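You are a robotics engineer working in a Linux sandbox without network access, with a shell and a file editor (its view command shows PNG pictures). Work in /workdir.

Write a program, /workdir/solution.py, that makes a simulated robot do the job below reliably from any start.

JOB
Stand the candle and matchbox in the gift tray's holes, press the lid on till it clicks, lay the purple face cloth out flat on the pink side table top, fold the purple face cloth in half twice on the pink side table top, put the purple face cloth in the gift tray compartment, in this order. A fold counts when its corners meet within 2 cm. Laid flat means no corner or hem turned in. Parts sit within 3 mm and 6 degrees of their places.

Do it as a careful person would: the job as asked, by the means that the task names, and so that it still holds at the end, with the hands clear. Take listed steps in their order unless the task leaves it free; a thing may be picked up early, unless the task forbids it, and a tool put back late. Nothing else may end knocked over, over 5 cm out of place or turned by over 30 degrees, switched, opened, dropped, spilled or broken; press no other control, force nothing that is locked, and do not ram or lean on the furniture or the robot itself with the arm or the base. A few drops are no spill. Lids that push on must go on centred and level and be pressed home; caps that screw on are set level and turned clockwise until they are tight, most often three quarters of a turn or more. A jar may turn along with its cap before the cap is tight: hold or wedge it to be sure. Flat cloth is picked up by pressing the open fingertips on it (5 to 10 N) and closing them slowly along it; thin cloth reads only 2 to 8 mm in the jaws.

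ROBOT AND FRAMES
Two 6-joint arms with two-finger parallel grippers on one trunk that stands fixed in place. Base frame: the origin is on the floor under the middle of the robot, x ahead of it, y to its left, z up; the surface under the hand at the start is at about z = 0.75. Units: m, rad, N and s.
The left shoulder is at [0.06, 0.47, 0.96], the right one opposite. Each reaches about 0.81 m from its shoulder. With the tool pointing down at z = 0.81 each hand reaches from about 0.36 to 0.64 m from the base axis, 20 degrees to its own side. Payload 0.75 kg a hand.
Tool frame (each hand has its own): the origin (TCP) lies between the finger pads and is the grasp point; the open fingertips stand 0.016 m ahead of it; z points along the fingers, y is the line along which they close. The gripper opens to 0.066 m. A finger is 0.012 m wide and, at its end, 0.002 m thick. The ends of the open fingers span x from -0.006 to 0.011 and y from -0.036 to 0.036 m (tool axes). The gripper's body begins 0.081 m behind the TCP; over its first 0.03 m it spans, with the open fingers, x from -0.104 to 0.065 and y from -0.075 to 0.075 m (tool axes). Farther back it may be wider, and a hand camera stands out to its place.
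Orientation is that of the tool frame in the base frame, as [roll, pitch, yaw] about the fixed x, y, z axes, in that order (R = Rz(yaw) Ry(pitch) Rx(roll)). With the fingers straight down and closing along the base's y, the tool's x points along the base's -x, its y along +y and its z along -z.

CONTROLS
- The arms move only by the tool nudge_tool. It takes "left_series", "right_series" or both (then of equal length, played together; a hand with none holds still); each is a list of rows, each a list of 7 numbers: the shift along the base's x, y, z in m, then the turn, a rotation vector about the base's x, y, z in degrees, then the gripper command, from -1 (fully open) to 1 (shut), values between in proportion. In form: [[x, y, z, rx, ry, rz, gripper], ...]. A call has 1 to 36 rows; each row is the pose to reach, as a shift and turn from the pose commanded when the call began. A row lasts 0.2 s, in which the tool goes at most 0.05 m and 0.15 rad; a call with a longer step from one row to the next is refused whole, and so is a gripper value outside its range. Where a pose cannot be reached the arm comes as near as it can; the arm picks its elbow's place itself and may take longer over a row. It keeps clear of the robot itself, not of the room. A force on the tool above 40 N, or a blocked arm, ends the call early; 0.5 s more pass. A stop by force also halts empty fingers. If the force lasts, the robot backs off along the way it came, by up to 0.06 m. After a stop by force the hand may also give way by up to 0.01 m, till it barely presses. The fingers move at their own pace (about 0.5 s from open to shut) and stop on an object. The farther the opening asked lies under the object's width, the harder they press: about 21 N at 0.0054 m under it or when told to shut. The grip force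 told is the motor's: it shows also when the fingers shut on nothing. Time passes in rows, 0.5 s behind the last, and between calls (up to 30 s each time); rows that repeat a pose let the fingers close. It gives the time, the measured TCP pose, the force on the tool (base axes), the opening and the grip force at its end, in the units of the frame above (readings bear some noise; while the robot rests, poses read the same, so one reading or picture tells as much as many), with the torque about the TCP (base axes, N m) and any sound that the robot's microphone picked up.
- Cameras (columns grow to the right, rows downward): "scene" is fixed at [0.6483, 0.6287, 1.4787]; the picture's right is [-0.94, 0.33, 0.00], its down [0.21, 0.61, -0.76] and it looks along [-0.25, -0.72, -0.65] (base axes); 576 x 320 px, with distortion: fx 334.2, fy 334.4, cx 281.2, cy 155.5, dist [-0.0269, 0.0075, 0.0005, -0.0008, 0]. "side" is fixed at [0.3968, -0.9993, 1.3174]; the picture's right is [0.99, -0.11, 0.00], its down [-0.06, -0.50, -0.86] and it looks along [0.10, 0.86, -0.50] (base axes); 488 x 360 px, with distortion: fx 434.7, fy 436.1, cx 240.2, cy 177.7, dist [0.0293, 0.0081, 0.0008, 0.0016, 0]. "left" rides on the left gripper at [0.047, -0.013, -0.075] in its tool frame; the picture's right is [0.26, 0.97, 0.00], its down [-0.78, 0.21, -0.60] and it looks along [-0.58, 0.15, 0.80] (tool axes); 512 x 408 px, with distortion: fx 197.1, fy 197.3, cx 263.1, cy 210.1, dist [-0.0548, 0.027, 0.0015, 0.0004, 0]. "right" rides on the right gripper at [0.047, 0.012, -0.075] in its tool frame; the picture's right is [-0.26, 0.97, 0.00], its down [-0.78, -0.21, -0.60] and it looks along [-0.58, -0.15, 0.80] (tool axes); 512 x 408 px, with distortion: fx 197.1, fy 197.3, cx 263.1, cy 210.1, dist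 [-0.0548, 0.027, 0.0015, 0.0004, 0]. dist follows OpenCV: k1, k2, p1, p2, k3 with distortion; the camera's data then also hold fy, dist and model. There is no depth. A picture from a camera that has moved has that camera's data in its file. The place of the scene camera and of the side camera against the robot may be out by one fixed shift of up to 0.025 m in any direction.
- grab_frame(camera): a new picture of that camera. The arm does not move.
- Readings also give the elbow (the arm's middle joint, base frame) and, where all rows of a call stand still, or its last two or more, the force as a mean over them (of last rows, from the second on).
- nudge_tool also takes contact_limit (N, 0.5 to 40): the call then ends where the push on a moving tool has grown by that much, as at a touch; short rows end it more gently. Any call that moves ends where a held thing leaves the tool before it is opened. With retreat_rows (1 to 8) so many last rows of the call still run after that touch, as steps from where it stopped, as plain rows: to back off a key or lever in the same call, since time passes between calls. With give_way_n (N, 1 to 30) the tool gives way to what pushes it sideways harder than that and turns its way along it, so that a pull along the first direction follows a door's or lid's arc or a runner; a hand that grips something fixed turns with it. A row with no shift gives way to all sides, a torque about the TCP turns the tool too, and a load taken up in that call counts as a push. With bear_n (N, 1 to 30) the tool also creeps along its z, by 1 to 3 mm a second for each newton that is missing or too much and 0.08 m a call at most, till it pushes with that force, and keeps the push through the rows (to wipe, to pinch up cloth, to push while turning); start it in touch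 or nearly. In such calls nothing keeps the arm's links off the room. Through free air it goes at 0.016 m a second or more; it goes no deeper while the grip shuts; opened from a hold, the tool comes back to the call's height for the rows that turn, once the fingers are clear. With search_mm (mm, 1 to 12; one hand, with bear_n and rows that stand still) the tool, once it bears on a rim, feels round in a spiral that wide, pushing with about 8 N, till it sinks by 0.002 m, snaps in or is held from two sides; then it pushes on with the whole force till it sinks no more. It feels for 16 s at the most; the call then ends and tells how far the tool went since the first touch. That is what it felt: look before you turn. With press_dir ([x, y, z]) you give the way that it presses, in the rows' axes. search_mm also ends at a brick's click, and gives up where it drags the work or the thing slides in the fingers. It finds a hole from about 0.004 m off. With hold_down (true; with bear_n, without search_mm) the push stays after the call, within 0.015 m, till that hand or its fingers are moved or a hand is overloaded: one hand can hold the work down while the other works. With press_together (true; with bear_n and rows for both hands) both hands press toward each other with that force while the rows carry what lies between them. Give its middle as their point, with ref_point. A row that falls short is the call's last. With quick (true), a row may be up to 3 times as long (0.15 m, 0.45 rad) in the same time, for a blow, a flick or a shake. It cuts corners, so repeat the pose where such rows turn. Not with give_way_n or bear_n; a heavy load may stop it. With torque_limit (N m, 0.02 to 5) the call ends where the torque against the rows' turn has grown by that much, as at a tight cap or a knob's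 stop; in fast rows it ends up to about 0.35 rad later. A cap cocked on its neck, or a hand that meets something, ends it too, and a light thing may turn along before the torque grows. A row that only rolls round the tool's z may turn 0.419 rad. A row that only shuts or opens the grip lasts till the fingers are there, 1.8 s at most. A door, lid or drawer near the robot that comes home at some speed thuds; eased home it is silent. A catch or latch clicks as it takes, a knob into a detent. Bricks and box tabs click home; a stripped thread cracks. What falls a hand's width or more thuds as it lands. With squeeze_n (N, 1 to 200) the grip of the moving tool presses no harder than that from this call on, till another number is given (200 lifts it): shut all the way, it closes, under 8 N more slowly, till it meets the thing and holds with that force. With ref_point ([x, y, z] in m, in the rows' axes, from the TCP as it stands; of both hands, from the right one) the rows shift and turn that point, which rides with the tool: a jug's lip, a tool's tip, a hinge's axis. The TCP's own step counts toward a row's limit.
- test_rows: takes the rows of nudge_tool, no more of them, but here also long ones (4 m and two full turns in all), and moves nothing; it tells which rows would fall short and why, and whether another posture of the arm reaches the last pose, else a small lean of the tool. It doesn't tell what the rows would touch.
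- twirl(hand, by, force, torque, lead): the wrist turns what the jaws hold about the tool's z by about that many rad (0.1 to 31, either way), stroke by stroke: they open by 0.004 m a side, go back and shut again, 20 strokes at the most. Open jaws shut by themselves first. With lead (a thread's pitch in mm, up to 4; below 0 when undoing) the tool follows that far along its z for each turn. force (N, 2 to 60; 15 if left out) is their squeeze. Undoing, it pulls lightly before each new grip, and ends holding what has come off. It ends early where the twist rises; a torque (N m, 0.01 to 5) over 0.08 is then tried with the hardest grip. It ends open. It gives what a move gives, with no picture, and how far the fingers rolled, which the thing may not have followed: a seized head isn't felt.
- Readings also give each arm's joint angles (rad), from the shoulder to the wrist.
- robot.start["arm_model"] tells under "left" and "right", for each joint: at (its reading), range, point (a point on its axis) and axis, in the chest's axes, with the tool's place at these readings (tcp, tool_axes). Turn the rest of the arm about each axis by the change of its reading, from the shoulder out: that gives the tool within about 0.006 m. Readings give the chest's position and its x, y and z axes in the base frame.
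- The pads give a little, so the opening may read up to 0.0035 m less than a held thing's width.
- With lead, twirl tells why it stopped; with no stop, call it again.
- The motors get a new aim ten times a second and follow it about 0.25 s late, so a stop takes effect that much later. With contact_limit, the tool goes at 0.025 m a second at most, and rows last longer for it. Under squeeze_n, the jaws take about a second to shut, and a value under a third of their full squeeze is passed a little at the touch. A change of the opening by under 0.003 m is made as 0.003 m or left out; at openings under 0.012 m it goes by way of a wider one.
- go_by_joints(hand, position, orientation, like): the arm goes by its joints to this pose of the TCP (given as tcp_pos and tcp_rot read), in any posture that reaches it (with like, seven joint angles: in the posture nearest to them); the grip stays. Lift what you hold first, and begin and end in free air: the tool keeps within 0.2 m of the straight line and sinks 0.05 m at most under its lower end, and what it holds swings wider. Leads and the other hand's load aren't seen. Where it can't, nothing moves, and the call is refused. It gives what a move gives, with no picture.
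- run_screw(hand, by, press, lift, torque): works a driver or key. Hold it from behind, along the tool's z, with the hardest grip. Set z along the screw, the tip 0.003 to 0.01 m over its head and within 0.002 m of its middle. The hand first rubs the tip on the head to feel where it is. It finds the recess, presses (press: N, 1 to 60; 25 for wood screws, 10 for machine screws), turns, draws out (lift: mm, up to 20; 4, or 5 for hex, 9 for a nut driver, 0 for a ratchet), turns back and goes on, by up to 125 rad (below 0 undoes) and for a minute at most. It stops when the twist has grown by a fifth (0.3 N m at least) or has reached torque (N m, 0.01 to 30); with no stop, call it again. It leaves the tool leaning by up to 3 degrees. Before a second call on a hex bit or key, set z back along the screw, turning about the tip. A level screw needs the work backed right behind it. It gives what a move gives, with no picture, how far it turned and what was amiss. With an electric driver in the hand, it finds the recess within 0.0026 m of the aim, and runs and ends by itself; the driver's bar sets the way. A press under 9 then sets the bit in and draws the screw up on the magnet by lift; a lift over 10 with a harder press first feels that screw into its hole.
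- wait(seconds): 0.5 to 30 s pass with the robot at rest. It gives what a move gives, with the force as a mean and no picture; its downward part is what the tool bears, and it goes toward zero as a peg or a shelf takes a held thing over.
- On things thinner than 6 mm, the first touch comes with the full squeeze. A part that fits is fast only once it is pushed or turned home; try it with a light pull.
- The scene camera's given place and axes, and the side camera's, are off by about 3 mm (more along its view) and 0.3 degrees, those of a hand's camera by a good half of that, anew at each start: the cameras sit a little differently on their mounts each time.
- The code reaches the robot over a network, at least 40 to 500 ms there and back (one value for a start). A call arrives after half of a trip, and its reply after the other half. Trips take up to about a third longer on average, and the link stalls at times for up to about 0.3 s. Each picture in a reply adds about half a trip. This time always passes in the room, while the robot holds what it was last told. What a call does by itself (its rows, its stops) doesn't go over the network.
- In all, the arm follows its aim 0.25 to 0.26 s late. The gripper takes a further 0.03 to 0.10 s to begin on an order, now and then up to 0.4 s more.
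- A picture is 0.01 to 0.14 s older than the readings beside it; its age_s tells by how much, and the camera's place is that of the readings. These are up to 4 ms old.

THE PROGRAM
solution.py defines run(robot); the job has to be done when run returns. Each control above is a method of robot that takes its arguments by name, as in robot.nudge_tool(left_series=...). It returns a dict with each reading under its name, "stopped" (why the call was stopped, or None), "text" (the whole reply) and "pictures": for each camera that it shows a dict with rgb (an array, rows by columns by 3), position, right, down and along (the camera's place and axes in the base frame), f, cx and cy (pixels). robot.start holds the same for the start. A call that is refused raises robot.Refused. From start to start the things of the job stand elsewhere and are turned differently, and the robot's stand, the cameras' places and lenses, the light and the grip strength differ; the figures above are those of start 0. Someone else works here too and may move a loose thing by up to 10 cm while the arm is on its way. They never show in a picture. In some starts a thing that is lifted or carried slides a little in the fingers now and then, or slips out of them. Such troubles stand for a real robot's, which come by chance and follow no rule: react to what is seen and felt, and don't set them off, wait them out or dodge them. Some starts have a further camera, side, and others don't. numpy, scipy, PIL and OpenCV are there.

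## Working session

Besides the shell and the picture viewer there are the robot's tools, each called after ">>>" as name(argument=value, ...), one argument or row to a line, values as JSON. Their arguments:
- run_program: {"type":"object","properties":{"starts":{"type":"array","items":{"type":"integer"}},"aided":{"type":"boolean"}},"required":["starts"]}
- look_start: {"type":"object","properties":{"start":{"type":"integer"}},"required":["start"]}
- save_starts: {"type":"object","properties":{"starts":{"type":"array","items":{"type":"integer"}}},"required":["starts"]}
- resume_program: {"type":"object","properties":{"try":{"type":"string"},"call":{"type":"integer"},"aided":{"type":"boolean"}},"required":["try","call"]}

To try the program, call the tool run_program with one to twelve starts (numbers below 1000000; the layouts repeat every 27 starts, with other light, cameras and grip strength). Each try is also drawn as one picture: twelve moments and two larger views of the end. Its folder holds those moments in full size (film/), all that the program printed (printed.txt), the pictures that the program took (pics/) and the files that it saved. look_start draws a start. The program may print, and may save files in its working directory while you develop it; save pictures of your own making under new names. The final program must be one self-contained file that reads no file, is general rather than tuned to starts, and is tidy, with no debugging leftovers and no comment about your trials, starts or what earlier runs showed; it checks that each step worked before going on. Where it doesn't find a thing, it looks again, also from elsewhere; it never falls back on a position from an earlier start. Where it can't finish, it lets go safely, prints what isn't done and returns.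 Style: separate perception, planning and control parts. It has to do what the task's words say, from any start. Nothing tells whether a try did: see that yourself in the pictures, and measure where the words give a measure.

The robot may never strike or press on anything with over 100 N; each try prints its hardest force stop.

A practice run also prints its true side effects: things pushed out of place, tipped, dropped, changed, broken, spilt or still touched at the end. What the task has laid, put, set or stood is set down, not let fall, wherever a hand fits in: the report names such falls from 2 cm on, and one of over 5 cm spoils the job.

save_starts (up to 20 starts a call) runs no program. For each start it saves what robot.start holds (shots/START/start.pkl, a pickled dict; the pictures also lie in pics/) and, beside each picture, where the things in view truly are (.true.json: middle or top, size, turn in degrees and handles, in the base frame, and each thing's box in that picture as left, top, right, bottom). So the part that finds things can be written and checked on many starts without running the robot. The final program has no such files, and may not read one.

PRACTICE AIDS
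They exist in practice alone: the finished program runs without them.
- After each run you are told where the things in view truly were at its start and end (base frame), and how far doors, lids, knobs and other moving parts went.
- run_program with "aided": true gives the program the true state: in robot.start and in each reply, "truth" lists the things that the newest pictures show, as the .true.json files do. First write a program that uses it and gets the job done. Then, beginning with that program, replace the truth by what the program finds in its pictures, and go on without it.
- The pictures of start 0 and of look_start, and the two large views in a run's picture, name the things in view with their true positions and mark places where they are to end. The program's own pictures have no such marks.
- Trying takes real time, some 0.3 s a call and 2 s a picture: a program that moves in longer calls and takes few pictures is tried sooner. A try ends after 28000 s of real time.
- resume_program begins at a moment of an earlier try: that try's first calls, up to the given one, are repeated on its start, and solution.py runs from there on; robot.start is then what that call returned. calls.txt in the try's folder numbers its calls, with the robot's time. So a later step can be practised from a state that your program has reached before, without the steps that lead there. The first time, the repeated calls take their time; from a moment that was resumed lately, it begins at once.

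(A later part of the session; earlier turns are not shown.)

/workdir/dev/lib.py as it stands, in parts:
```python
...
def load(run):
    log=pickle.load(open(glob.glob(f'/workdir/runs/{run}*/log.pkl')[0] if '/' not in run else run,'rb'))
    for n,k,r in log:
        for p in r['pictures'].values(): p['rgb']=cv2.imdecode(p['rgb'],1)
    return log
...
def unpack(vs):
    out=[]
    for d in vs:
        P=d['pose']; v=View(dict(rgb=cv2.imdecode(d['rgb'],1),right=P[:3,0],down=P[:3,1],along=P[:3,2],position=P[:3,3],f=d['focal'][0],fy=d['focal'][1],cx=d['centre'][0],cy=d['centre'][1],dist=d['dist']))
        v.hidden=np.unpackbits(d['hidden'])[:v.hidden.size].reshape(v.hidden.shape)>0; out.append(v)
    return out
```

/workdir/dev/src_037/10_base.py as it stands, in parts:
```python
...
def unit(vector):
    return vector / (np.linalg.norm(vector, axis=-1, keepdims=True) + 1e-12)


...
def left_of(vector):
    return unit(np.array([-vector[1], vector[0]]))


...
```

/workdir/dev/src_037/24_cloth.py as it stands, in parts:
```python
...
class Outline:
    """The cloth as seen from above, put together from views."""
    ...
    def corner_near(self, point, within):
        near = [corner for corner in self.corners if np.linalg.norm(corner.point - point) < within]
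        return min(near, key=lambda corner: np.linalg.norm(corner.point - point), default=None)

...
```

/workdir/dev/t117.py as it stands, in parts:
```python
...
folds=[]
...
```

```bash
cd /workdir; cat > dev/t123.py <<'E'
exec(open('/workdir/dev/t121.py').read().split("ims=[]")[0])
from scipy.optimize import minimize
D=[]
for c0,c in zip(folds,folds[1:]):
    if c['kind']!='second_fold' or 'release' not in c or c['folded_corners'][0]['ret'] is None: continue
    F=c0['first_fold'][0]['args'][0]; TF=c0['first_fold'][0]['T0']; idx=[np.argmin(np.linalg.norm(TF[:,:2]-p,axis=1)) for p in F]
    S=c['second_fold'][0]['args'][0]; T0=c['second_fold'][0]['T0'][idx]; TK=c['folded_corners'][0]['T1'][idx]
    way=unit(F[1]+F[2]-F[0]-F[3]); B=np.array([way,left_of(way)]); e=lambda v:B@np.asarray(v)[:2]*1e3; d=dict(id=c['id'],run=int(c['id'][2]=='7'))
    d['first']=np.r_[e(T0[0]-T0[1]),e(T0[3]-T0[2])]; d['stack']=np.r_[e(TK[0]-TK[2]),e(TK[1]-TK[2]),e(TK[3]-TK[2])]; d['skew']=(S[1]-S[0])@unit(S[3]-S[0])*1e3; d['curl']=[]; d['off']=[]; d['re']=[]
    for k,b in enumerate((1,2)):
        far=c0['corner_near'][2+k]; P=c0['close_on'][0]['args'][0][k]; v=unpack([c0['look'][2+k]['view']])[0]; o=Outline([v],F[b]-0.03*way,reach=0.1); cn=o.corner_near(F[b],0.04)
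        used=far['ret']['point'] if far['ret'] else F[b]; seen=cn.point if cn else used
        d['curl'].append(np.nan_to_num(curl(o,seen,way,left_of(way)*(1-2*k))[0])); d['off'].append(e(P['spot']-P['corner']['point'])); d['re'].append(e(seen-used))
    D.append(d)
pickle.dump(D,open('/workdir/dev/d123.pkl','wb'))
E
python3 dev/t123.py; cat > dev/t124.py <<'E'
import pickle,glob,numpy as np
from scipy.optimize import minimize
np.set_printoptions(precision=2,suppress=True,linewidth=200)
D=[d for d in pickle.load(open('/workdir/dev/d123.pkl','rb'))]; G=lambda k:np.array([d[k] for d in D],float)
first,stack,run=G('first'),G('stack'),G('run'); ok=np.abs(stack).max(1)<31
A=np.c_[first,np.ones(len(D))][ok]; M=np.linalg.lstsq(A,stack[ok],rcond=None)[0]; print(M); print((stack[ok]-A@M).std(0))
print('skew',np.linalg.lstsq(A,G('skew')[ok],rcond=None)[0])
res=stack-np.c_[first,np.ones(len(D))]@M; sk=G('skew')-np.c_[first,np.ones(len(D))]@np.linalg.lstsq(A,G('skew')[ok],rcond=None)[0]; print('res~skew',sk.std(),(res[ok].T@sk[ok])/(sk[ok]@sk[ok]))
M=M[:4]; rng=np.random.default_rng(0); pk=np.array([-1.9,0.6,3.1,-1.7,-1.5,1.0]); N=rng.normal(size=(300,1,6))*[1.3,2.2,2.4,3.2,1.5,2]
def spread(s):
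    P=np.concatenate([s.reshape(s.shape[:-1]+(3,2)),np.zeros(s.shape[:-1]+(1,2))],-2); return np.linalg.norm(P[...,None,:]-P[...,None,:,:],axis=-1).max((-1,-2))
def score(s):
    w=np.maximum(spread(s+N*0.7)-2,spread(s+pk+N*0.7)); return (1/(1+np.exp((w-15)/1.5))).mean()
curl,off,re=G('curl'),G('off'),G('re')
base=np.where(run[:,None]>0,[9,9,13,3],[5,10,11,3]); base2=np.where(run[:,None]>0,[-3,11.5],[-2,12.5])
def sim(p,kx=0,ky=0,ko=0,ks=0):
    d1=p[:4]-base+(re.reshape(-1,4) if kx else 0)+np.c_[-kx*curl[:,0],-ky*curl[:,0]-ko*(off[:,0,1]-11),-kx*curl[:,1],ky*curl[:,1]-ko*(off[:,1,1]+11)]
    d2=p[4:]-base2+np.outer(G('skew')*ks,[0,1])
    return stack+(d1*0.9)@M+np.c_[d2,d2,0*d2]*0.9
p0=np.array([9,9,13,3,-3,11.5]); print('now %.3f'%score(sim(p0)))
for k in ((0,0,0,0),(0.8,0.5,0,0),(0.8,0.5,1,0),(0.8,0.5,0.7,0),(0.8,0.5,1,0.5),(1,0.5,1,0.5),(0.6,0.6,1,0.5),(0.7,0.7,1,0.5)):
    r=minimize(lambda p:-score(sim(p,*k))+2e-4*np.sum((p-p0)**2),p0,method='Powell',options=dict(xtol=0.1,ftol=1e-3)); s=sim(r.x,*k)
    print(k,'%.3f'%score(s),r.x.round(1),'true>20: %.2f'%(spread(s)>20).mean(),s[ok].mean(0).round(1),s[ok].std(0).round(1))
E
python3 dev/t124.py
```

```text
[[ 0.34 -0.17 -0.65  0.33 -0.02  0.09]
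 [-0.28 -0.1  -0.08  0.25 -0.1   0.05]
 [ 0.47  0.34  0.37 -0.11  0.84 -0.02]
 [-0.51  1.15 -0.48  0.7  -0.1   0.79]
 [ 5.19  8.42  1.4  -6.53  3.07 -0.42]]
[4.41 4.75 4.14 6.56 2.2  1.77]
skew [-0.04 -0.23  0.05 -0.13  7.11]
res~skew 3.7745329586184413 [ 0.1  -0.37  0.25 -0.48 -0.05  0.1 ]
now 0.363
(0, 0, 0, 0) 0.586 [11.6 19.1  9.9 -3.  -4.  13.9] true>20: 0.17 [ 1.2  0.  -6.1  0.5 -1.5 -2.2] [5.6 6.4 7.3 8.2 4.8 3.6]
(0.8, 0.5, 0, 0) 0.642 [15.8 19.6 11.8 -3.8 -3.6 13.9] true>20: 0.12 [ 1.8  0.7 -5.2 -0.  -1.2 -2.2] [5.2 6.3 6.4 7.6 4.3 3.4]
(0.8, 0.5, 1, 0) 0.637 [15.6 20.8 11.5 -3.  -3.5 13.7] true>20: 0.12 [ 1.8  0.9 -5.2 -0.2 -1.4 -1.9] [5.6 6.3 6.2 7.2 4.3 2.9]
(0.8, 0.5, 0.7, 0) 0.643 [15.6 20.5 11.6 -3.3 -3.5 13.7] true>20: 0.12 [ 1.8  0.8 -5.1 -0.2 -1.3 -2. ] [5.5 6.2 6.2 7.3 4.3 3. ]
(0.8, 0.5, 1, 0.5) 0.644 [15.7 20.2 11.2 -3.4 -3.7 11.8] true>20: 0.14 [ 1.9  0.5 -5.2 -0.6 -1.5 -2.2] [5.6 6.3 6.2 6.8 4.3 2.9]
(1, 0.5, 1, 0.5) 0.644 [16.5 20.1 11.6 -3.7 -3.9 12. ] true>20: 0.10 [ 1.7  0.4 -5.  -0.8 -1.5 -2.5] [5.6 6.3 6.1 6.8 4.3 2.9]
(0.6, 0.6, 1, 0.5) 0.639 [14.7 20.7 10.7 -3.5 -3.6 11.7] true>20: 0.14 [ 2.   0.4 -5.4 -0.5 -1.6 -2.1] [5.6 6.4 6.2 6.8 4.4 2.9]
(0.7, 0.7, 1, 0.5) 0.638 [14.9 20.6 10.6 -3.8 -3.7 11.9] true>20: 0.14 [ 1.8  0.5 -5.2 -0.8 -1.7 -2.3] [5.6 6.4 6.1 6.8 4.4 2.9]
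```

```bash
cd /workdir; python3 - <<'E'
s=open('dev/t124.py').read().split("def sim(")[0]+'''
Mp=np.array([[0.4,0,-0.6,0.1,0,0],[-0.15,-0.4,-0.05,0.3,0,0],[0.45,0.1,0.4,0,0.85,0],[-0.2,0.6,-0.2,0.5,0,0.8]])
def sim(p,M,kx=0,ky=0,ko=0,ks=0):
    d1=p[:4]-base+(re.reshape(-1,4) if kx else 0)+np.c_[-kx*curl[:,0],-ky*curl[:,0]-ko*(off[:,0,1]-11),-kx*curl[:,1],ky*curl[:,1]-ko*(off[:,1,1]+11)]
    d2=p[4:]-base2+np.outer(G('skew')*ks,[0,1])
    return stack+(d1*0.9)@M+np.c_[d2,d2,0*d2]*0.9,first+0.9*d1
def total(s,f):
    w=np.maximum(spread(s+N*0.7)-2,spread(s+pk+N*0.7)); g=np.linalg.norm((f+N[...,:4]*0.6).reshape(len(N),-1,2,2),axis=-1).max(-1)
    a=1/(1+np.exp((w-15)/1.5)); b=1/(1+np.exp((g-19)/1.0)); return (a*b).mean()-3*(a*(1-b)).mean(),a.mean(),(a*(1-b)).mean()/a.mean()
p0=np.array([9,9,13,3,-3,11.5]); print('now',np.array(total(*sim(p0,M))),'036',np.array(total(*sim(np.array([5,10,11,3,-2,12.5]),M))))
for k in ((0,0,0,0),(0.8,0.5,0,0),(0.8,0.5,1,0),(0.8,0.5,1,0.5),(0.8,0.8,1,0.5)):
  for m in (M,Mp):
    r=minimize(lambda p:-total(*sim(p,m,*k))[0]+2e-4*np.sum((p-p0)**2),p0,method='Powell',options=dict(xtol=0.1,ftol=1e-3)); s,f=sim(r.x,m,*k)
    print(k,np.array(total(s,f)),r.x.round(1),s[ok].mean(0).round(1),f.mean(0).round(1),f.std(0).round(1))
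'''
open('dev/t124.py','w').write(s)
E
python3 dev/t124.py
```

```text
[[ 0.34 -0.17 -0.65  0.33 -0.02  0.09]
 [-0.28 -0.1  -0.08  0.25 -0.1   0.05]
 [ 0.47  0.34  0.37 -0.11  0.84 -0.02]
 [-0.51  1.15 -0.48  0.7  -0.1   0.79]
 [ 5.19  8.42  1.4  -6.53  3.07 -0.42]]
[4.41 4.75 4.14 6.56 2.2  1.77]
skew [-0.04 -0.23  0.05 -0.13  7.11]
res~skew 3.7745329586184413 [ 0.1  -0.37  0.25 -0.48 -0.05  0.1 ]
now [0.01 0.36 0.24] 036 [-0.08  0.33  0.31]
(0, 0, 0, 0) [0.35 0.45 0.06] [11.8  1.9  7.  -2.5 -7.6 15.7] [ 1.   2.9 -9.3 -1.1 -2.2 -2.5] [ 8.3  6.6 -5.9 -4.2] [7.5 5.9 4.9 3.6]
(0, 0, 0, 0) [0.12 0.24 0.13] [  9.6   7.1   9.5   0.8 -10.4  14.5] [ -4.8   8.5 -12.1  -0.4  -1.5  -0.4] [ 6.3 11.3 -3.6 -1.3] [7.5 5.9 4.9 3.6]
(0.8, 0.5, 0, 0) [0.48 0.54 0.02] [14.4  5.7  9.5 -4.  -6.6 15.7] [ 1.3  2.8 -6.7 -1.8 -1.7 -3. ] [ 6.1  7.9 -5.2 -4.7] [6.4 5.2 4.6 3.5]
(0.8, 0.5, 0, 0) [0.28 0.35 0.05] [11.5  8.8 11.9 -2.2 -6.8 14.2] [-1.8  7.4 -6.6 -2.  -1.  -1.8] [ 3.5 10.7 -3.  -3.1] [6.4 5.2 4.6 3.5]
(0.8, 0.5, 1, 0) [0.5  0.54 0.02] [14.4  7.9  9.2 -3.9 -6.5 15.5] [ 1.4  2.4 -6.6 -2.2 -1.9 -3.1] [ 6.2  7.8 -5.4 -4.8] [6.4 4.7 4.6 3.1]
(0.8, 0.5, 1, 0) [0.29 0.36 0.05] [11.3 10.7 11.7 -2.  -6.3 13.3] [-1.5  6.7 -6.  -3.1 -1.1 -1.9] [ 3.3 10.3 -3.2 -3.2] [6.4 4.7 4.6 3.1]
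(0.8, 0.5, 1, 0.5) [0.51 0.55 0.02] [14.3  7.7  8.9 -3.8 -6.3 13.3] [ 1.5  2.1 -6.5 -2.5 -2.1 -3.1] [ 6.1  7.6 -5.7 -4.8] [6.4 4.7 4.6 3.1]
(0.8, 0.5, 1, 0.5) [0.29 0.37 0.05] [10.8 10.5 11.5 -2.2 -5.8 10.7] [-1.1  6.  -5.3 -3.9 -1.2 -2.1] [ 2.9 10.1 -3.3 -3.4] [6.4 4.7 4.6 3.1]
(0.8, 0.8, 1, 0.5) [0.51 0.55 0.02] [14.3  9.5  8.9 -4.5 -6.3 13.4] [ 1.5  2.1 -6.4 -2.5 -2.1 -3.1] [ 6.   7.5 -5.7 -4.8] [6.4 4.9 4.6 3.1]
(0.8, 0.8, 1, 0.5) [0.3  0.37 0.04] [10.8 12.2 11.4 -2.9 -5.7 10.5] [-1.1  5.9 -5.3 -4.1 -1.3 -2. ] [ 2.9  9.9 -3.5 -3.4] [6.4 4.9 4.6 3.1]
```

```bash
cd /workdir; cat > dev/t125.py <<'E'
import glob,re,numpy as np
ev=[]
for f in sorted(sum([glob.glob('/workdir/runs/%s*/trace.txt'%p) for p in ('029','030','036','037')],[])):
    L=open(f).read().split('\n')
    for i,l in enumerate(L):
        if l.startswith('STRETCH'):
            nxt=next((m for m in L[i:] if m.startswith('SURVEY')),''); j=L.index(nxt,i) if nxt else i
            ev.append((float(l.split()[1]),'LOST' in L[i:j],'LOST' in L[i+1],float(nxt.split()[3]) if nxt and nxt.split()[3]!='None' else 0,f.split('/')[-2][:3]+f.split('/')[-2][9:]))
        if 'held thing left' in l: print(f.split('/')[-2],l[:16],re.findall(r'n\d+ \[[^\]]*\]',l),re.findall(r'row \d+ \(\w+',l)[:1],next((m for m in L[i+1:] if m and m[0]!=' '),'')[:20])
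E=np.array([e[:4] for e in ev],float); print(len(E))
for lo in range(130,310,10):
    s=E[(E[:,0]>=lo)&(E[:,0]<lo+10)]; print(lo,len(s),'lost',int(s[:,1].sum()),'in stretch',int(s[:,2].sum()),'flat',int((s[:,3]>0.97).sum()))
E
python3 dev/t125.py | cut -c1-170; python3 - <<'E'
import pickle
L=pickle.load(open('/workdir/runs/037_start120/log.pkl','rb'))
seen={}
for i,(n,k,r) in enumerate(L):
    for t in r.get('truth') or []:
        if 'bag' in t['name'] and (t['name'] not in seen or max(abs(a-b) for a,b in zip(seen[t['name']],t['centre']))>0.01): seen[t['name']]=t['centre']; print(i,t['name'],t['centre'],t.get('size'))
E
```

```text
029_start70   #387 t751.4 l  ['n3 [-0.1 12.  -0. ]'] ['row 3 (left'] STRETCH 268.0
029_start73   #220 t377.4 l  ['n3 [-0.3 11.9 -0. ]'] ['row 1 (right'] STRETCH 285.0
030_start82   #263 t380.2 l  ['n14 [-186.9 -206.  -255.2]'] ['row 13 (left'] SURVEY 1 1 0.4 0.799
030_start89   #30 t35.8 r n1 ['n12 [ 40.8 153.   35.7]'] ['row 5 (right'] TRACK candle tray 1.
030_start89   #49 t57.9 r n1 ['n12 [ 30.2 134.4  32.4]'] ['row 11 (right'] TRACK candle tray 0.
036_start119   #290 t505.6 l  ['n2 [ 4.8 -1.  41.6]', 'n2 [ 2.1  2.5 45.7]'] ['row 2 (right'] NOLIFT
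036_start119   #944 t1768.4 l ['n16 [-155.3  -57.9  294.6]', 'n16 [  26.6 -151.1  309.8]'] ['row 12 (left'] LOST
036_start119   #1100 t2062.7  ['n22 [  85.5  -26.7 -306.1]', 'n22 [  78.7  -14.1 -314.1]'] ['row 3 (left'] LOST
036_start84   #114 t195.8 r  ['n22 [-193.8  422.7 -192.1]'] ['row 13 (right'] SURVEY 1 2 0.23 0.81
037_start120   #245 t420.3 l  ['n3 [-0.1 11.8 -0. ]'] ['row 3 (right'] STRETCH 291.0
037_start120   #315 t560.8 l  ['n22 [-53.5 164.8 314.6]'] ['row 11 (left'] SURVEY 1 1 0.39 0.79
037_start129   #225 t352.4 l  ['n22 [ 100.1  -22.  -301.7]', 'n22 [ 102.1  -14.8 -324.1]'] ['row 15 (right'] LOST
037_start129   #241 t385.9 l  ['n2 [ 3.  -1.9 44.3]', 'n2 [ 1.5  2.9 44.4]'] ['row 2 (left'] NOLIFT
314
130 0 lost 0 in stretch 0 flat 0
140 0 lost 0 in stretch 0 flat 0
150 0 lost 0 in stretch 0 flat 0
160 1 lost 0 in stretch 0 flat 0
170 2 lost 0 in stretch 0 flat 0
180 2 lost 0 in stretch 0 flat 0
190 10 lost 0 in stretch 0 flat 0
200 12 lost 0 in stretch 0 flat 6
210 12 lost 0 in stretch 0 flat 4
220 19 lost 0 in stretch 0 flat 9
230 50 lost 1 in stretch 0 flat 32
240 76 lost 0 in stretch 0 flat 56
250 55 lost 0 in stretch 0 flat 39
260 19 lost 1 in stretch 1 flat 8
270 28 lost 1 in stretch 0 flat 1
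280 26 lost 1 in stretch 1 flat 0
290 1 lost 1 in stretch 1 flat 0
300 0 lost 0 in stretch 0 flat 0
4 small film bag [0.493, 0.506, 0.752] None
245 small film bag [0.471, 0.4, 0.772] None
246 small film bag [0.444, 0.341, 0.763] None
247 small film bag [0.409, 0.413, 0.801] None
248 small film bag [0.494, 0.134, 0.801] None
249 small film bag [0.518, 0.093, 0.825] None
250 small film bag [0.515, 0.04, 0.781] None
251 small film bag [0.527, 0.074, 0.804] None
252 small film bag [0.468, 0.206, 0.802] None
253 small film bag [0.451, 0.219, 0.796] None
254 small film bag [0.369, 0.155, 0.786] None
256 small film bag [0.344, 0.152, 0.784] None
258 small film bag [0.34, 0.143, 0.794] None
259 small film bag [0.353, 0.143, 0.8] None
262 small film bag [0.383, 0.15, 0.811] None
263 small film bag [0.404, 0.152, 0.802] None
264 small film bag [0.401, 0.163, 0.795] None
265 small film bag [0.398, 0.151, 0.799] None
266 small film bag [0.371, 0.149, 0.79] None
269 small film bag [0.31, 0.128, 0.781] None
270 small film bag [0.327, 0.115, 0.778] None
271 small film bag [0.338, 0.147, 0.79] None
272 small film bag [0.347, 0.162, 0.79] None
273 small film bag [0.34, 0.181, 0.787] None
274 small film bag [0.457, 0.138, 0.928] None
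275 small film bag [0.447, 0.135, 0.929] None
276 small film bag [0.432, 0.147, 0.93] None
277 small film bag [0.415, 0.159, 0.932] None
278 small film bag [0.419, 0.193, 0.898] None
279 small film bag [0.447, 0.18, 0.88] None
280 small film bag [0.307, 0.167, 0.76] None
281 small film bag [0.379, 0.154, 0.766] None
282 small film bag [0.397, 0.175, 0.769] None
283 small film bag [0.42, 0.164, 0.769] None
284 small film bag [0.451, 0.179, 0.766] None
289 small film bag [0.498, 0.135, 0.762] None
291 small film bag [0.507, 0.124, 0.762] None
294 small film bag [0.348, 0.14, 0.935] None
295 small film bag [0.334, 0.159, 0.947] None
296 small film bag [0.332, 0.162, 0.957] None
297 small film bag [0.347, 0.169, 0.948] None
298 small film bag [0.333, 0.167, 0.974] None
299 small film bag [0.318, 0.175, 0.962] None
300 small film bag [0.343, 0.188, 0.766] None
301 small film bag [0.377, 0.171, 0.766] None
302 small film bag [0.449, 0.045, 0.767] None
303 small film bag [0.451, 0.018, 0.767] None
304 small film bag [0.534, 0.032, 0.764] None
306 small film bag [0.488, 0.035, 0.766] None
307 small film bag [0.472, 0.03, 0.766] None
308 small film bag [0.469, 0.041, 0.765] None
310 small film bag [0.433, 0.043, 0.766] None
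312 small film bag [0.446, 0.054, 0.765] None
315 small film bag [0.49, -0.005, 0.791] None
316 small film bag [0.485, 0.017, 0.785] None
317 small film bag [0.468, 0.066, 0.785] None
318 small film bag [0.451, 0.08, 0.773] None
325 small film bag [0.471, 0.082, 0.762] None
327 small film bag [0.472, 0.07, 0.77] None
328 small film bag [0.406, 0.022, 1.074] None
337 small film bag [0.469, 0.011, 0.784] None
338 small film bag [0.537, 0.018, 0.772] None
340 small film bag [0.511, -0.018, 0.77] None
343 small film bag [0.293, 0.007, 0.797] None
344 small film bag [0.311, 0.021, 0.796] None
345 small film bag [0.319, 0.337, 0.77] None
```

```bash
cd /workdir; ls dev/src; wc -l dev/src/*; cat dev/src/44_cloth_plan.py
```

```text
10_base.py
20_view.py
22_parts.py
24_cloth.py
30_control.py
40_start.py
42_part_plan.py
44_cloth_plan.py
50_run.py
   241 dev/src/10_base.py
   473 dev/src/20_view.py
   251 dev/src/22_parts.py
   156 dev/src/24_cloth.py
   205 dev/src/30_control.py
    29 dev/src/40_start.py
   320 dev/src/42_part_plan.py
   524 dev/src/44_cloth_plan.py
    27 dev/src/50_run.py
  2226 total
@dataclass
class Pinch:
    """A way to pick up cloth: the inner finger presses on spot, and the outer one comes along inward."""

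    side: str
    corner: Corner
    spot: np.ndarray
    inward: np.ndarray
    gap: float
    pose: np.ndarray


class ClothWork:
    """Brings the cloth over to the free part of the table, flattens it, folds it and packs it."""

    GAP, DEPTH, MARGIN = 0.048, 0.036, 0.011
    MOST_LEAN = 0.64
    HANG, BESIDE = 0.32, 0.07

    # How much farther than onto its mirror image a fold is taken, along and to the left of its way:
    # cloth slips back as it is let go, and the outer layers run short round the second crease.
    FIRST_ALLOWANCE = np.array([[0.009, 0.009], [0.013, 0.003]])
    SECOND_ALLOWANCE = np.array([0.0115, 0.003])
    # How far the top layer's loose corner is drawn aside when the stack is packed, in the table's frame.
    PACKING_SLIP = np.array([0.005, -0.002, 0.0])

    def __init__(self, hands):
        self.hands, self.world = hands, hands.world
        self.chance = np.random.default_rng(0)
        self.near = self.outline = self.stack = None

    @property
    def origin(self):
        wall = carry(invert(self.world.table) @ self.world.tray, np.c_[rectangle(TRAY_HALF), np.zeros(4)])
        return np.array([-TABLE_HALF[0], wall[:, 1].max()])

    def place(self, depth, across):
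        """A point of the plan by its distances from the table's near edge and from the tray."""
        return carry(self.world.table, np.r_[self.origin + [depth, across], 0])[:2]

    def measure(self, points):
        """The reverse of place."""
        return carry(invert(self.world.table), at_height(points))[..., :2] - self.origin

    def in_order(self, corners):
        """Counter-clockwise corners, beginning with the near right one."""
        return np.roll(corners, -np.argmin(self.measure(corners).sum(axis=1)), axis=0)

    # ---- Looking

    def find(self):
        """Look for the cloth from one place after another."""
        spots = [("right", spot) for spot in lookouts(self.world)] + [("left", at_height(self.place(0.15, 0.2)))]
        for side, spot in [("scene", None)] + spots:
            if side in SIDES:
                view = self.view_from_above(side, spot)
            else:
                view = View(self.hands.picture(side))
                view.table = self.world.table_mask(view)
            points = cloth_points(view, self.world)
            if len(points):
                self.near = points[:, :2].mean(axis=0)
                yield
        raise Unfinished("the cloth was not found")

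    def view_from_above(self, side, spot):
        hands, other = self.hands, SIDES[side == "left"]
        hands.gap[side] = FULL_OPENING
        hands.travel({side: hands.viewpoint(side, at_height(spot), 0.42), other: hands.rest(other)})
        return hands.look(side)

    def survey(self, layers=1):
        """The cloth's outline, from as many views as it takes."""
        hands, heights = self.hands, layer_heights(layers) + (layers > 1) * self.world.floor(self.near)
        side = "left" if self.measure(self.near)[1] > -0.05 else "right"
        views = [self.view_from_above(side, self.near)]
        outline = Outline(views, self.near, heights)
        while outline.area and not outline.whole and len(views) < 3:
            views.append(hands.look_at(side, at_height(outline.points[outline.cut].mean(axis=0)), 0.36))
            outline = Outline(views, outline.middle, heights)
        if outline.area:
            self.near = outline.middle
        return outline

    def corner_near(self, side, point, within):
        """The corner that a hand's camera shows near a point, or None."""
        return Outline([self.hands.look(side)], point, reach=0.07).corner_near(point, within)

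    def views_from_side(self, point, angles):
        """The left hand's views of a point from low over the table, along several bearings."""
        hands, world, views = self.hands, self.world, []
        rotations = [leaning(upright(angle), 1.2, angle) for angle in angles]
        poses = [frame(rotation, at_height(point - 0.165 * heading(angle), 0.037) - rotation @ world.mount["left"][:3, 3])
                 for rotation, angle in zip(rotations, angles)]
        before = world.tool("left"), world.angles["left"]
        if hands.swing("left", shifted(poses[0], UP * 0.12), np.array([0.5, 0.5, 2.2, 0, -0.9, 0])):
            for pose in poses:
                hands.follow({"left": [pose]}, 0.025)
                views.append(world.hand_view("left", hands.picture("left")))
            hands.shift(["left"], UP * 0.12)
        hands.swing("left", *before)
        return views

    # ---- Picking up and letting go

    def plan_pinch(self, side, corner, wanted=None, gap=GAP):
        """The pinch at a corner that the hand can make with its jaws closing nearest to a direction."""
        first, second = unit(corner.runs)
        wanted = corner.inward if wanted is None else wanted
        options = [(share, unit(first + share * (second - first))) for share in np.linspace(0, 1, 9)]
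        for share, inward in sorted(options, key=lambda option: -option[1] @ wanted):
            aside = unit(corner.inward - (corner.inward @ inward) * inward) * abs(2 * share - 1)
            spot = corner.point + self.DEPTH * inward + self.MARGIN * aside
            pinch = self.pinch_at(side, corner, spot, inward, gap)
            if pinch:
                return pinch
        return None

    def pinch_at(self, side, corner, spot, inward, gap, step=0.0):
        """A pinch that the hand can make, or None. The inner finger stands higher than the outer by step."""
        middle = spot - inward * gap / 2
        azimuth = self.world.linkage[side].azimuth(middle)
        yaw = azimuth + wrap(bearing(inward) + np.pi / 2 - azimuth, np.pi)
        floors = {self.world.floor(spot - way * inward) for way in np.arange(-0.006, gap + 0.006, 0.003)}
        if self.measure(spot)[0] < 0.008 or len(floors) > 1:
            return None
        for lean in sorted(np.arange(-0.4, self.MOST_LEAN + 0.01, 0.04), key=abs):
            rotation = leaning(leaning(upright(yaw), lean, yaw), np.arcsin(step / gap), bearing(inward))
            pose = tip_pose(at_height(middle, self.world.floor(spot) + 0.003 + step / 2), rotation)
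            shut = shifted(pose, np.r_[spot - middle, 0.02])
            if (self.hands.reaches(side, pose) and self.hands.reaches(side, shut)
                    and self.world.is_free(np.r_[hand_points(pose, gap), hand_points(shut, 0)])):
                return Pinch(side, corner, spot, inward, gap, pose)
        return None

    def hover(self, pinches, height=0.1):
        hands = self.hands
        hands.gap.update({pinch.side: pinch.gap for pinch in pinches})
        goals = {side: self.hands.rest(side) for side in SIDES}
        goals.update({pinch.side: hands.within_reach(pinch.side, shifted(pinch.pose, UP * height)) for pinch in pinches})
        return hands.travel(goals)

    def look_closely(self, pinch):
        """The pinch, planned anew from the hand's own picture of its corner."""
        corner = self.corner_near(pinch.side, pinch.corner.point, 0.025)
        close = corner and pinch.corner.doubt is not None and self.plan_pinch(pinch.side, corner, pinch.inward, pinch.gap)
        return close or pinch

    def close_on(self, pinches, lies_flat=False, scoop=0.0):
        """Make the pinches, and note where the inner fingers came down."""
        self.hands.touch({pinch.side: pinch.pose for pinch in pinches}, 7)
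        for pinch in pinches:
            pinch.spot = self.world.tip(pinch.side)[:2] + pinch.inward * pinch.gap / 2
            if lies_flat:
                self.world.felt_height(pinch.side, 0.003)
        self.hands.slide_jaws({pinch.side: np.r_[pinch.inward, 0] for pinch in pinches}, 0, 7, scoop)

    def lift(self, pinches):
        """Raise the pinches a little. Tells whether all hold; if not, all let go."""
        sides = [pinch.side for pinch in pinches]
        self.hands.shift(sides, UP * 0.035)
        if all(map(self.hands.holds, sides)):
            return True
        self.let_go(sides)
        return False

    def pick_up_corners(self, pinches):
        self.hover(pinches)
        self.close_on([self.look_closely(pinch) for pinch in pinches])
        return self.lift(pinches)

    def let_go(self, sides, sweep=np.zeros(2), gap=0.045):
        """Open the jaws, brush along the table by sweep and lift the hands."""
        hands = self.hands
        hands.grip(sides, gap)
        poses = {side: shifted(self.world.tool(side), np.r_[sweep, 0]) for side in sides}
        hands.follow({side: [pose, shifted(pose, UP * 0.02 - 0.05 * pose[:3, 2])] for side, pose in poses.items()}, 0.02)

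    def holding(self, side, point, height, yaw, lean=0.0):
        """The most upright free pose with the fingertips over a point, leaning away from the shoulder."""
        tip = at_height(point, height)
        azimuth = self.world.linkage[side].azimuth(tip)
        poses = [hand_pose(tip, yaw, angle, azimuth)
                 for angle in sorted(np.arange(-0.4, 0.95, 0.03), key=lambda angle: abs(angle - lean))]
        poses = [pose for pose in poses if self.hands.reaches(side, pose)] or [self.hands.within_reach(side, poses[-1])]
        return next((pose for pose in poses if self.world.is_free(hand_points(pose, 0.02))), poses[0])

    def holding_both(self, middle, hem, height, yaws):
        """Poses for both hands at the ends of a hem, leaning apart if they need the room."""
        for lean in np.arange(0.1, 0.8, 0.1):
            poses = {side: self.holding(side, middle + sign * hem / 2, height, yaws[side], lean)
                     for side, sign in zip(SIDES, (1, -1))}
            if distance_between(poses) > 0.055:
                break
        return poses

    def carry_both(self, steps, pace=0.03):
        """Take both hands through a list of pose pairs. Tells whether both still hold the cloth."""
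        self.hands.follow({side: [step[side] for step in steps] for side in SIDES}, pace)
        return all(map(self.hands.holds, SIDES))

    def hem(self):
        return (self.world.tip("left") - self.world.tip("right"))[:2]

    # ---- Flattening

    def lay_by_corner(self, side):
        """Lift the cloth by the one point that a hand holds, and trail it out over the free part of the table."""
        start = self.world.tip(side)[:2]
        over, first, end = (self.place(*spot) for spot in (
            ((0.06, 0.17), (0.06, 0.23), (0.27, 0.08)) if side == "right" else ((0.26, 0.33), (0.23, 0.29), (0.05, 0.08))))
        rest = self.place(0.26, -0.2) if self.measure(start)[1] < -0.2 else (start + over) / 2
        way = [(start, 0.3), (rest, 0.42), (over, 0.39), (first, 0.28), ((first + end) / 2, 0.12), (end, 0.018)]
        azimuth = self.world.linkage[side].azimuth
        self.hands.follow({side: [self.holding(side, point, height, azimuth(point)) for point, height in way]}, 0.03)
        if self.hands.holds(side):
            self.near = (over + end) / 2
        else:
            self.near = self.world.tip(side)[:2]
        self.let_go([side])

    def stretch(self):
        """Move the hands apart until the cloth between them stops them. Returns the span."""
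        spans = [np.linalg.norm(self.hem())]
        while spans[-1] < 0.28 and all(map(self.hands.holds, SIDES)):
            self.hands.shift(["left"], np.r_[0.012 * unit(self.hem()), 0], 0.004)
            spans.append(np.linalg.norm(self.hem()))
            if len(spans) > 2 and spans[-1] - spans[-2] < 0.007:
                break
        return spans[-1] - 0.004

    def spread(self):
        """Hang the cloth from both hands, pull its top edge straight and draw it over the table's edge."""
        world = self.world
        hem, start = self.hem(), (world.tip("left") + world.tip("right"))[:2] / 2
        across = self.place(0, 1) - self.place(0, 0)
        swing, span = wrap(bearing(across) - bearing(hem)), np.linalg.norm(hem)
        hang = self.place(0.14, self.BESIDE + min(span, 0.2) / 2)
        first = {side: yaw_of(world.tool(side)) for side in SIDES}
        yaws = {side: np.clip(wrap(first[side] + swing), *limits)
                for side, limits in zip(SIDES, ((-1.6, 0.8), (-0.8, 1.6)))}
        steps = [self.holding_both(start + share * (hang - start),
                                   heading(bearing(hem) + share * swing) * (span - share * max(0.01, span - 0.2)), height,
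                                   {side: first[side] + share * (yaws[side] - first[side]) for side in SIDES})
                 for share, height in ((0.05, 0.08), (0.3, 0.2), (0.6, 0.28), (1, self.HANG))]
        if self.carry_both(steps):
            span = self.stretch()
            far = np.clip(PLATFORM[0] + 0.33 - self.place(0, 0)[0], 0.268, 0.305)
            way = [(-0.015, 0.31), (-0.015, 0.13), (0.1, 0.04), (far - 0.03, 0.025), (far, 0.016)]
            steps = [self.holding_both(self.place(depth, self.BESIDE + span / 2), span * across, height, yaws)
                     for depth, height in way]
        if all(map(self.hands.holds, SIDES)) and self.carry_both(steps):
            self.near = self.place(0.16, self.BESIDE + span / 2)
            return self.let_go(SIDES, self.place(0.01, 0) - self.place(0, 0))
        self.recover()

    def recover(self):
        """Lay the cloth down after a hand has lost it."""
        holders = [side for side in SIDES if self.hands.holds(side)][:1]
        empty = [side for side in SIDES if side not in holders]
        self.hands.grip(empty, 0.045)
        self.hands.travel({side: self.hands.rest(side) for side in empty}, 0.2)
        for side in holders:
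            self.lay_by_corner(side)

    def rate_pair(self, a, b):
        """How likely it is that holding two points of the outline leads to a flat cloth."""
        length, way = np.linalg.norm(b.point - a.point), unit(b.point - a.point)
        trust = [0.0 if corner.doubt is None else 0.15 + 0.85 / (1 + (corner.doubt / 4.5) ** 4) for corner in (a, b)]
        runs = [min(1, max(corner.runs @ toward * (unit(corner.runs) @ toward > 0.97)) / length)
                for corner, toward in ((a, way), (b, -way))]
        is_hem = np.exp(-((length - CLOTH_SIDE) / 0.018) ** 2) * min(trust) * (0.5 + sum(runs))
        return 2 * is_hem + np.dot(trust, 1 + 0.7 * np.square(runs)) + 10 * min(length, 0.24) - 2.5 * (length > 0.29)

    def choose_pair(self, outline, luck):
        """Pinches for both hands at the most promising two points, or None."""
        points = outline.corners + list(outline.edge_points())
        pairs = [(self.rate_pair(a, b) + 0.3 * unit(b.point - a.point)[1] + luck * self.chance.normal(), i, j)
                 for i, a in enumerate(points) for j, b in enumerate(points)
                 if np.linalg.norm(b.point - a.point) > 0.14 and b.point[1] > a.point[1] - 0.03]
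        plan = cache(lambda side, index: self.plan_pinch(side, points[index]))
        for _, i, j in sorted(pairs, reverse=True):
            pinches = [plan("right", i), plan("left", j)]
            if all(pinches) and np.linalg.norm(pinches[0].spot - pinches[1].spot) > 0.12:
                poses = {pinch.side: shifted(pinch.pose, np.r_[pinch.inward * pinch.gap / 2, 0]) for pinch in pinches}
                if distance_between(poses, self.GAP) > 0.045:
                    return pinches
        return None

    def pinch_anywhere(self, outline):
        """A pinch at some point of the outline, or failing that inside it."""
        points = list(outline.edge_points())
        for index in self.chance.permutation(len(points)):
            point = points[index]
            for depth, side in product((self.DEPTH, 0.07), SIDES):
                pinch = self.pinch_at(side, point, point.point + depth * point.inward, point.inward, self.GAP)
                if pinch:
                    return pinch
        raise Unfinished("the cloth is out of reach")

    def flat_corners(self, outline):
        """The cloth's corners if it lies flat, from the near right one counter-clockwise, or None."""
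        if not outline.whole:
            return None
        corners = outline.box()
        sides = np.linalg.norm(corners - np.roll(corners, 1, axis=0), axis=1)
        if sides.min() < CLOTH_SIDE - 0.011 or outline.misfit(corners) > 0.009:
            return None
        return self.in_order(corners)

    def flatten(self):
        """Work the cloth until it lies flat where it can be folded. Returns its corners."""
        stale, search = 0, self.find()
        for _ in range(30):
            outline = self.near is not None and self.survey()
            if not outline or outline.area < 0.004:
                next(search)
                continue
            corners = self.flat_corners(outline)
            if corners is not None and self.has_room(corners):
                return corners
            stale += 1
            pair = self.choose_pair(outline, 0.1 * stale) if stale < 5 else None
            if pair:
                if self.pick_up_corners(pair):
                    self.spread()
                continue
            stale = 0
            singles = [self.plan_pinch(side, corner) for corner in outline.corners for side in SIDES]
            single = min(filter(None, singles), key=lambda pinch: pinch.corner.doubt + self.chance.normal(), default=None)
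            single = single or self.pinch_anywhere(outline)
            if self.pick_up_corners([single]):
                self.lay_by_corner(single.side)
        raise Unfinished("the cloth does not lie flat")

    # ---- Folding

    def has_room(self, corners):
        """Whether the hands can make both folds where the cloth lies."""
        depth, across = self.measure(corners).T
        return depth.max() < 0.333 and across[:2] @ [0.25, 0.75] > 0.036 and self.fold_pinches(corners) is not None

    def fold_pinches(self, corners):
        """Pinches for the two near corners, closing along the sides, or None."""
        pinches = []
        for side, (near, far, other) in (("right", corners[[0, 1, 3]]), ("left", corners[[3, 2, 0]])):
            pinches.append(self.plan_pinch(side, Corner(near, np.array([other - near, far - near]), 0.0), far - near))
        return pinches if all(pinches) else None

    def laying(self, side, tip, rotation, way, gap):
        """A pose with the fingertips at tip, from which one finger is free to open along a way to a gap."""
        spare = np.r_[gap / 2 * way, 0.01]
        for lean in np.arange(0, 0.6, 0.04):
            pose = self.hands.posture(side, tip, leaning(rotation, lean, bearing(self.world.table[:, 0])), spare)
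            if self.world.is_free(hand_points(shifted(pose, spare - 0.02 * UP), gap)):
                break
        return pose

    def arc(self, pinches, ends, way, gap, steps):
        """Carry pinched cloth through shares of the way to its ends, at given heights. The jaws end up mirrored."""
        paths = {}
        for pinch, end in zip(pinches, ends):
            spin = 2 * wrap(bearing(way) - bearing(pinch.inward))
            paths[pinch.side] = [self.laying(pinch.side, at_height(pinch.spot + share * (end - pinch.spot), height),
                                             turn(UP * share * spin) @ pinch.pose[:3, :3], way, gap)
                                 for share, height in steps]
        self.hands.follow(paths, 0.02)
        return {side: path[-1] for side, path in paths.items()}

    def release(self, sides, way, gap):
        """Pin the cloth with one finger of each hand while the other opens along a way, and lift the hands."""
        hands = self.hands
        hands.press(sides, 4, 1.2)
        jaws = {side: self.world.tool(side)[:3, 1] for side in sides}
        hands.slide_jaws({side: -np.sign(axis[:2] @ way) * axis for side, axis in jaws.items()}, gap, 4)
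        hands.shift(sides, UP * 0.07)

    def fold_over(self, pinches, ends, way, height, gap, aim_anew):
        """Fold pinched cloth over, and aim anew when it is nearly there."""
        sides = [pinch.side for pinch in pinches]
        self.arc(pinches, ends, way, gap, [(0.12, 0.06), (0.45, 0.105), (0.72, 0.075), (0.86, height + 0.028)])
        if not all(map(self.hands.holds, sides)):
            return self.recover()
        self.hands.settle(self.arc(pinches, aim_anew(), way, gap, [(0.96, height + 0.012), (1, height)]), 0.002, 2)
        self.release(sides, way, gap)

    def first_fold(self, corners):
        """Lay the near hem on the far one."""
        pinches = self.fold_pinches(corners)
        self.hover(pinches)
        pinches = [self.look_closely(pinch) for pinch in pinches]
        self.close_on(pinches, lies_flat=True)
        if not self.lift(pinches):
            return
        way = unit(corners[1] + corners[2] - corners[0] - corners[3])
        offsets = np.array([pinch.spot - pinch.corner.point for pinch in pinches])
        offsets += self.FIRST_ALLOWANCE @ [way, left_of(way)] - 2 * np.outer(offsets @ way, way)

        def aim_anew():
            seen = [self.corner_near(pinch.side, far, 0.03) for pinch, far in zip(pinches, corners[1:3])]
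            return [corner.point if corner else far for corner, far in zip(seen, corners[1:3])] + offsets

        self.near = corners.mean(axis=0) + way * CLOTH_SIDE / 4
        self.fold_over(pinches, corners[1:3] + offsets, way, 0.018, 0.052, aim_anew)

    def second_fold(self, corners):
        """Lay the strip's right end on its left one, so that the crease faces the tray."""
        way = unit(corners[3] - corners[0])
        start = corners[0] - left_of(way) * CLOTH_SIDE / 4
        pinches = (self.pinch_at("left", None, start + 0.042 * way, way, gap, 0.005) for gap in (0.056, 0.048))
        pinch = next(filter(None, pinches), None)
        if not pinch:
            return
        self.hover([pinch])

        def end_shift(ends):
            view = self.hands.look("left")
            return way * Outline([view], ends.mean(axis=0), layer_heights(2), 0.1).edge_shift(ends, way)

        start = start + end_shift(corners[:2])
        self.close_on([pinch])
        if not self.lift([pinch]):
            return
        offset = pinch.spot - start
        end = (corners[3] - left_of(way) * CLOTH_SIDE / 4 + offset - 2 * (offset @ way) * way
               + self.SECOND_ALLOWANCE @ [way, left_of(way)])
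        # With the leading finger a little lower, it smooths the end down as the jaws open.
        pinch.pose = frame(leaning(pinch.pose[:3, :3], -0.125, bearing(way)), pinch.pose[:3, 3])
        self.near = corners.mean(axis=0) + way * CLOTH_SIDE / 4
        self.fold_over([pinch], [end], way, 0.026, 0.058, lambda: [end + end_shift(corners[2:])])

    def folded_corners(self, layers):
        """The corners of the cloth's outline if that fits a neat stack of so many layers, else None."""
        outline = self.outline = self.survey(layers)
        if not outline.whole:
            return None
        corners = self.in_order(outline.box())
        sides = np.linalg.norm(corners - np.roll(corners, -1, axis=0), axis=1)
        expected = np.tile([0.137, 0.273 if layers == 2 else 0.137], 2)
        return corners if np.abs(sides - expected).max() < 0.02 and outline.misfit(corners) < 0.025 else None

    def slide(self, side, corners, goal):
        """Draw the folded cloth to a place and square to the tray, under open fingers. Returns its corners or None."""
        hands, middle = self.hands, corners.mean(axis=0)
        spin = wrap(bearing(self.world.tray[:, 0]) - bearing(corners[1] + corners[2] - corners[0] - corners[3]), np.pi / 2)
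        pose = self.laying(side, at_height(middle, self.world.floor(middle) + 0.016),
                           upright(self.world.linkage[side].azimuth(middle)), unit(goal - middle), 0.058)
        self.hover([Pinch(side, None, middle, None, FULL_OPENING, pose)], 0.04)
        hands.touch({side: pose}, 3)
        hands.drag(side, np.r_[goal - middle, 0, UP * spin], 3)
        hands.shift([side], UP * 0.07)
        self.near = goal
        return self.folded_corners(4)

    def looks_neat(self, within):
        """Whether the stack shows one clean loose corner from above, and no layers jut out over the others."""
        crease, loose, beside = self.stack[1:]
        return (self.outline.misfit(self.stack) < 0.85 * within and np.linalg.norm(loose - crease) < 0.14 + within / 2
                and self.outline.bluntness(loose, loose - crease, loose - beside) < 1.1 * within)

    def corners_meet(self, within):
        """Whether the stack's four loose corners are seen to lie together, and so that they will when packed."""
        self.stack = self.slide("left", self.stack, self.place(0.222, 0.118))
        if self.stack is None or not self.looks_neat(within):
            return False
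        views = self.views_from_side(self.stack[2], np.radians([-22, -45, -68]) + bearing(self.world.table[:, 0]))
        if not views:
            print("The folded corners could be checked from above only.")
            return True
        ends = layer_ends(views, self.stack[2])
        if len(ends) < 2:
            return False
        packed = ends + np.outer(ends[:, 2] > ends[:, 2].max() - 0.004, self.world.table[:3, :3] @ self.PACKING_SLIP)
        return max(pdist(ends[:, :2]).max() - 0.002, pdist(packed[:, :2]).max()) < within

    def fold(self):
        """Lay the cloth out and fold it twice, beginning again if a fold turns out badly."""
        for within in (0.013, 0.013, 0.013, 0.0135, 0.014, 0.015, 0.016, 0.018, 0.02, 0.022):
            self.first_fold(self.flatten())
            strip = self.folded_corners(2)
            if strip is not None:
                self.second_fold(strip)
                self.stack = self.folded_corners(4)
                if self.stack is not None and self.corners_meet(within):
                    return
        raise Unfinished("the folds did not come out neatly")

    # ---- Packing

    def pack(self, corners):
        """Scoop up all layers at their crease, and draw them over the tray's wall into the compartment."""
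        hands, middle = self.hands, corners.mean(axis=0)
        way = unit(corners[2] + corners[3] - corners[0] - corners[1])
        pinch = self.pinch_at("right", None, corners[:2].mean(axis=0) + self.DEPTH * way, way, FULL_OPENING, 0.013)
        if not pinch:
            return
        self.hover([pinch])
        hands.look("right")
        self.close_on([pinch], scoop=0.15)
        if self.world.opening["right"] < 0.0068:
            return self.release(["right"], -way, 0.058)
        if self.lift([pinch]):
            self.near = self.world.in_tray(COMPARTMENT)[:2]
            goal = self.near + pinch.spot - middle
            steps = [(pinch.spot - 0.02 * way, 0.06), (goal + 0.05 * way, 0.06), (goal, 0.035)]
            hands.follow({"right": [hands.posture("right", at_height(*step), pinch.pose[:3, :3]) for step in steps]}, 0.015)
            self.release(["right"], -way, 0.058)

    def stow(self):
        """Bring the folded cloth into the compartment."""
        for _ in range(8):
            goal = self.world.in_tray(COMPARTMENT)[:2]
            if self.world.floor(self.stack.mean(axis=0)) == TRAY_FLOOR:
                self.stack = self.slide("right", self.stack, goal)
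            else:
                self.stack = self.slide("left", self.stack, self.place(self.measure(goal)[0], 0.118))
                if self.stack is not None:
                    self.pack(self.stack)
                    self.stack = self.folded_corners(4)
            if self.stack is None:
                self.fold()
            elif all(self.world.floor(corner) == TRAY_FLOOR for corner in self.stack):
                return
        raise Unfinished("the cloth is not in the compartment")
```

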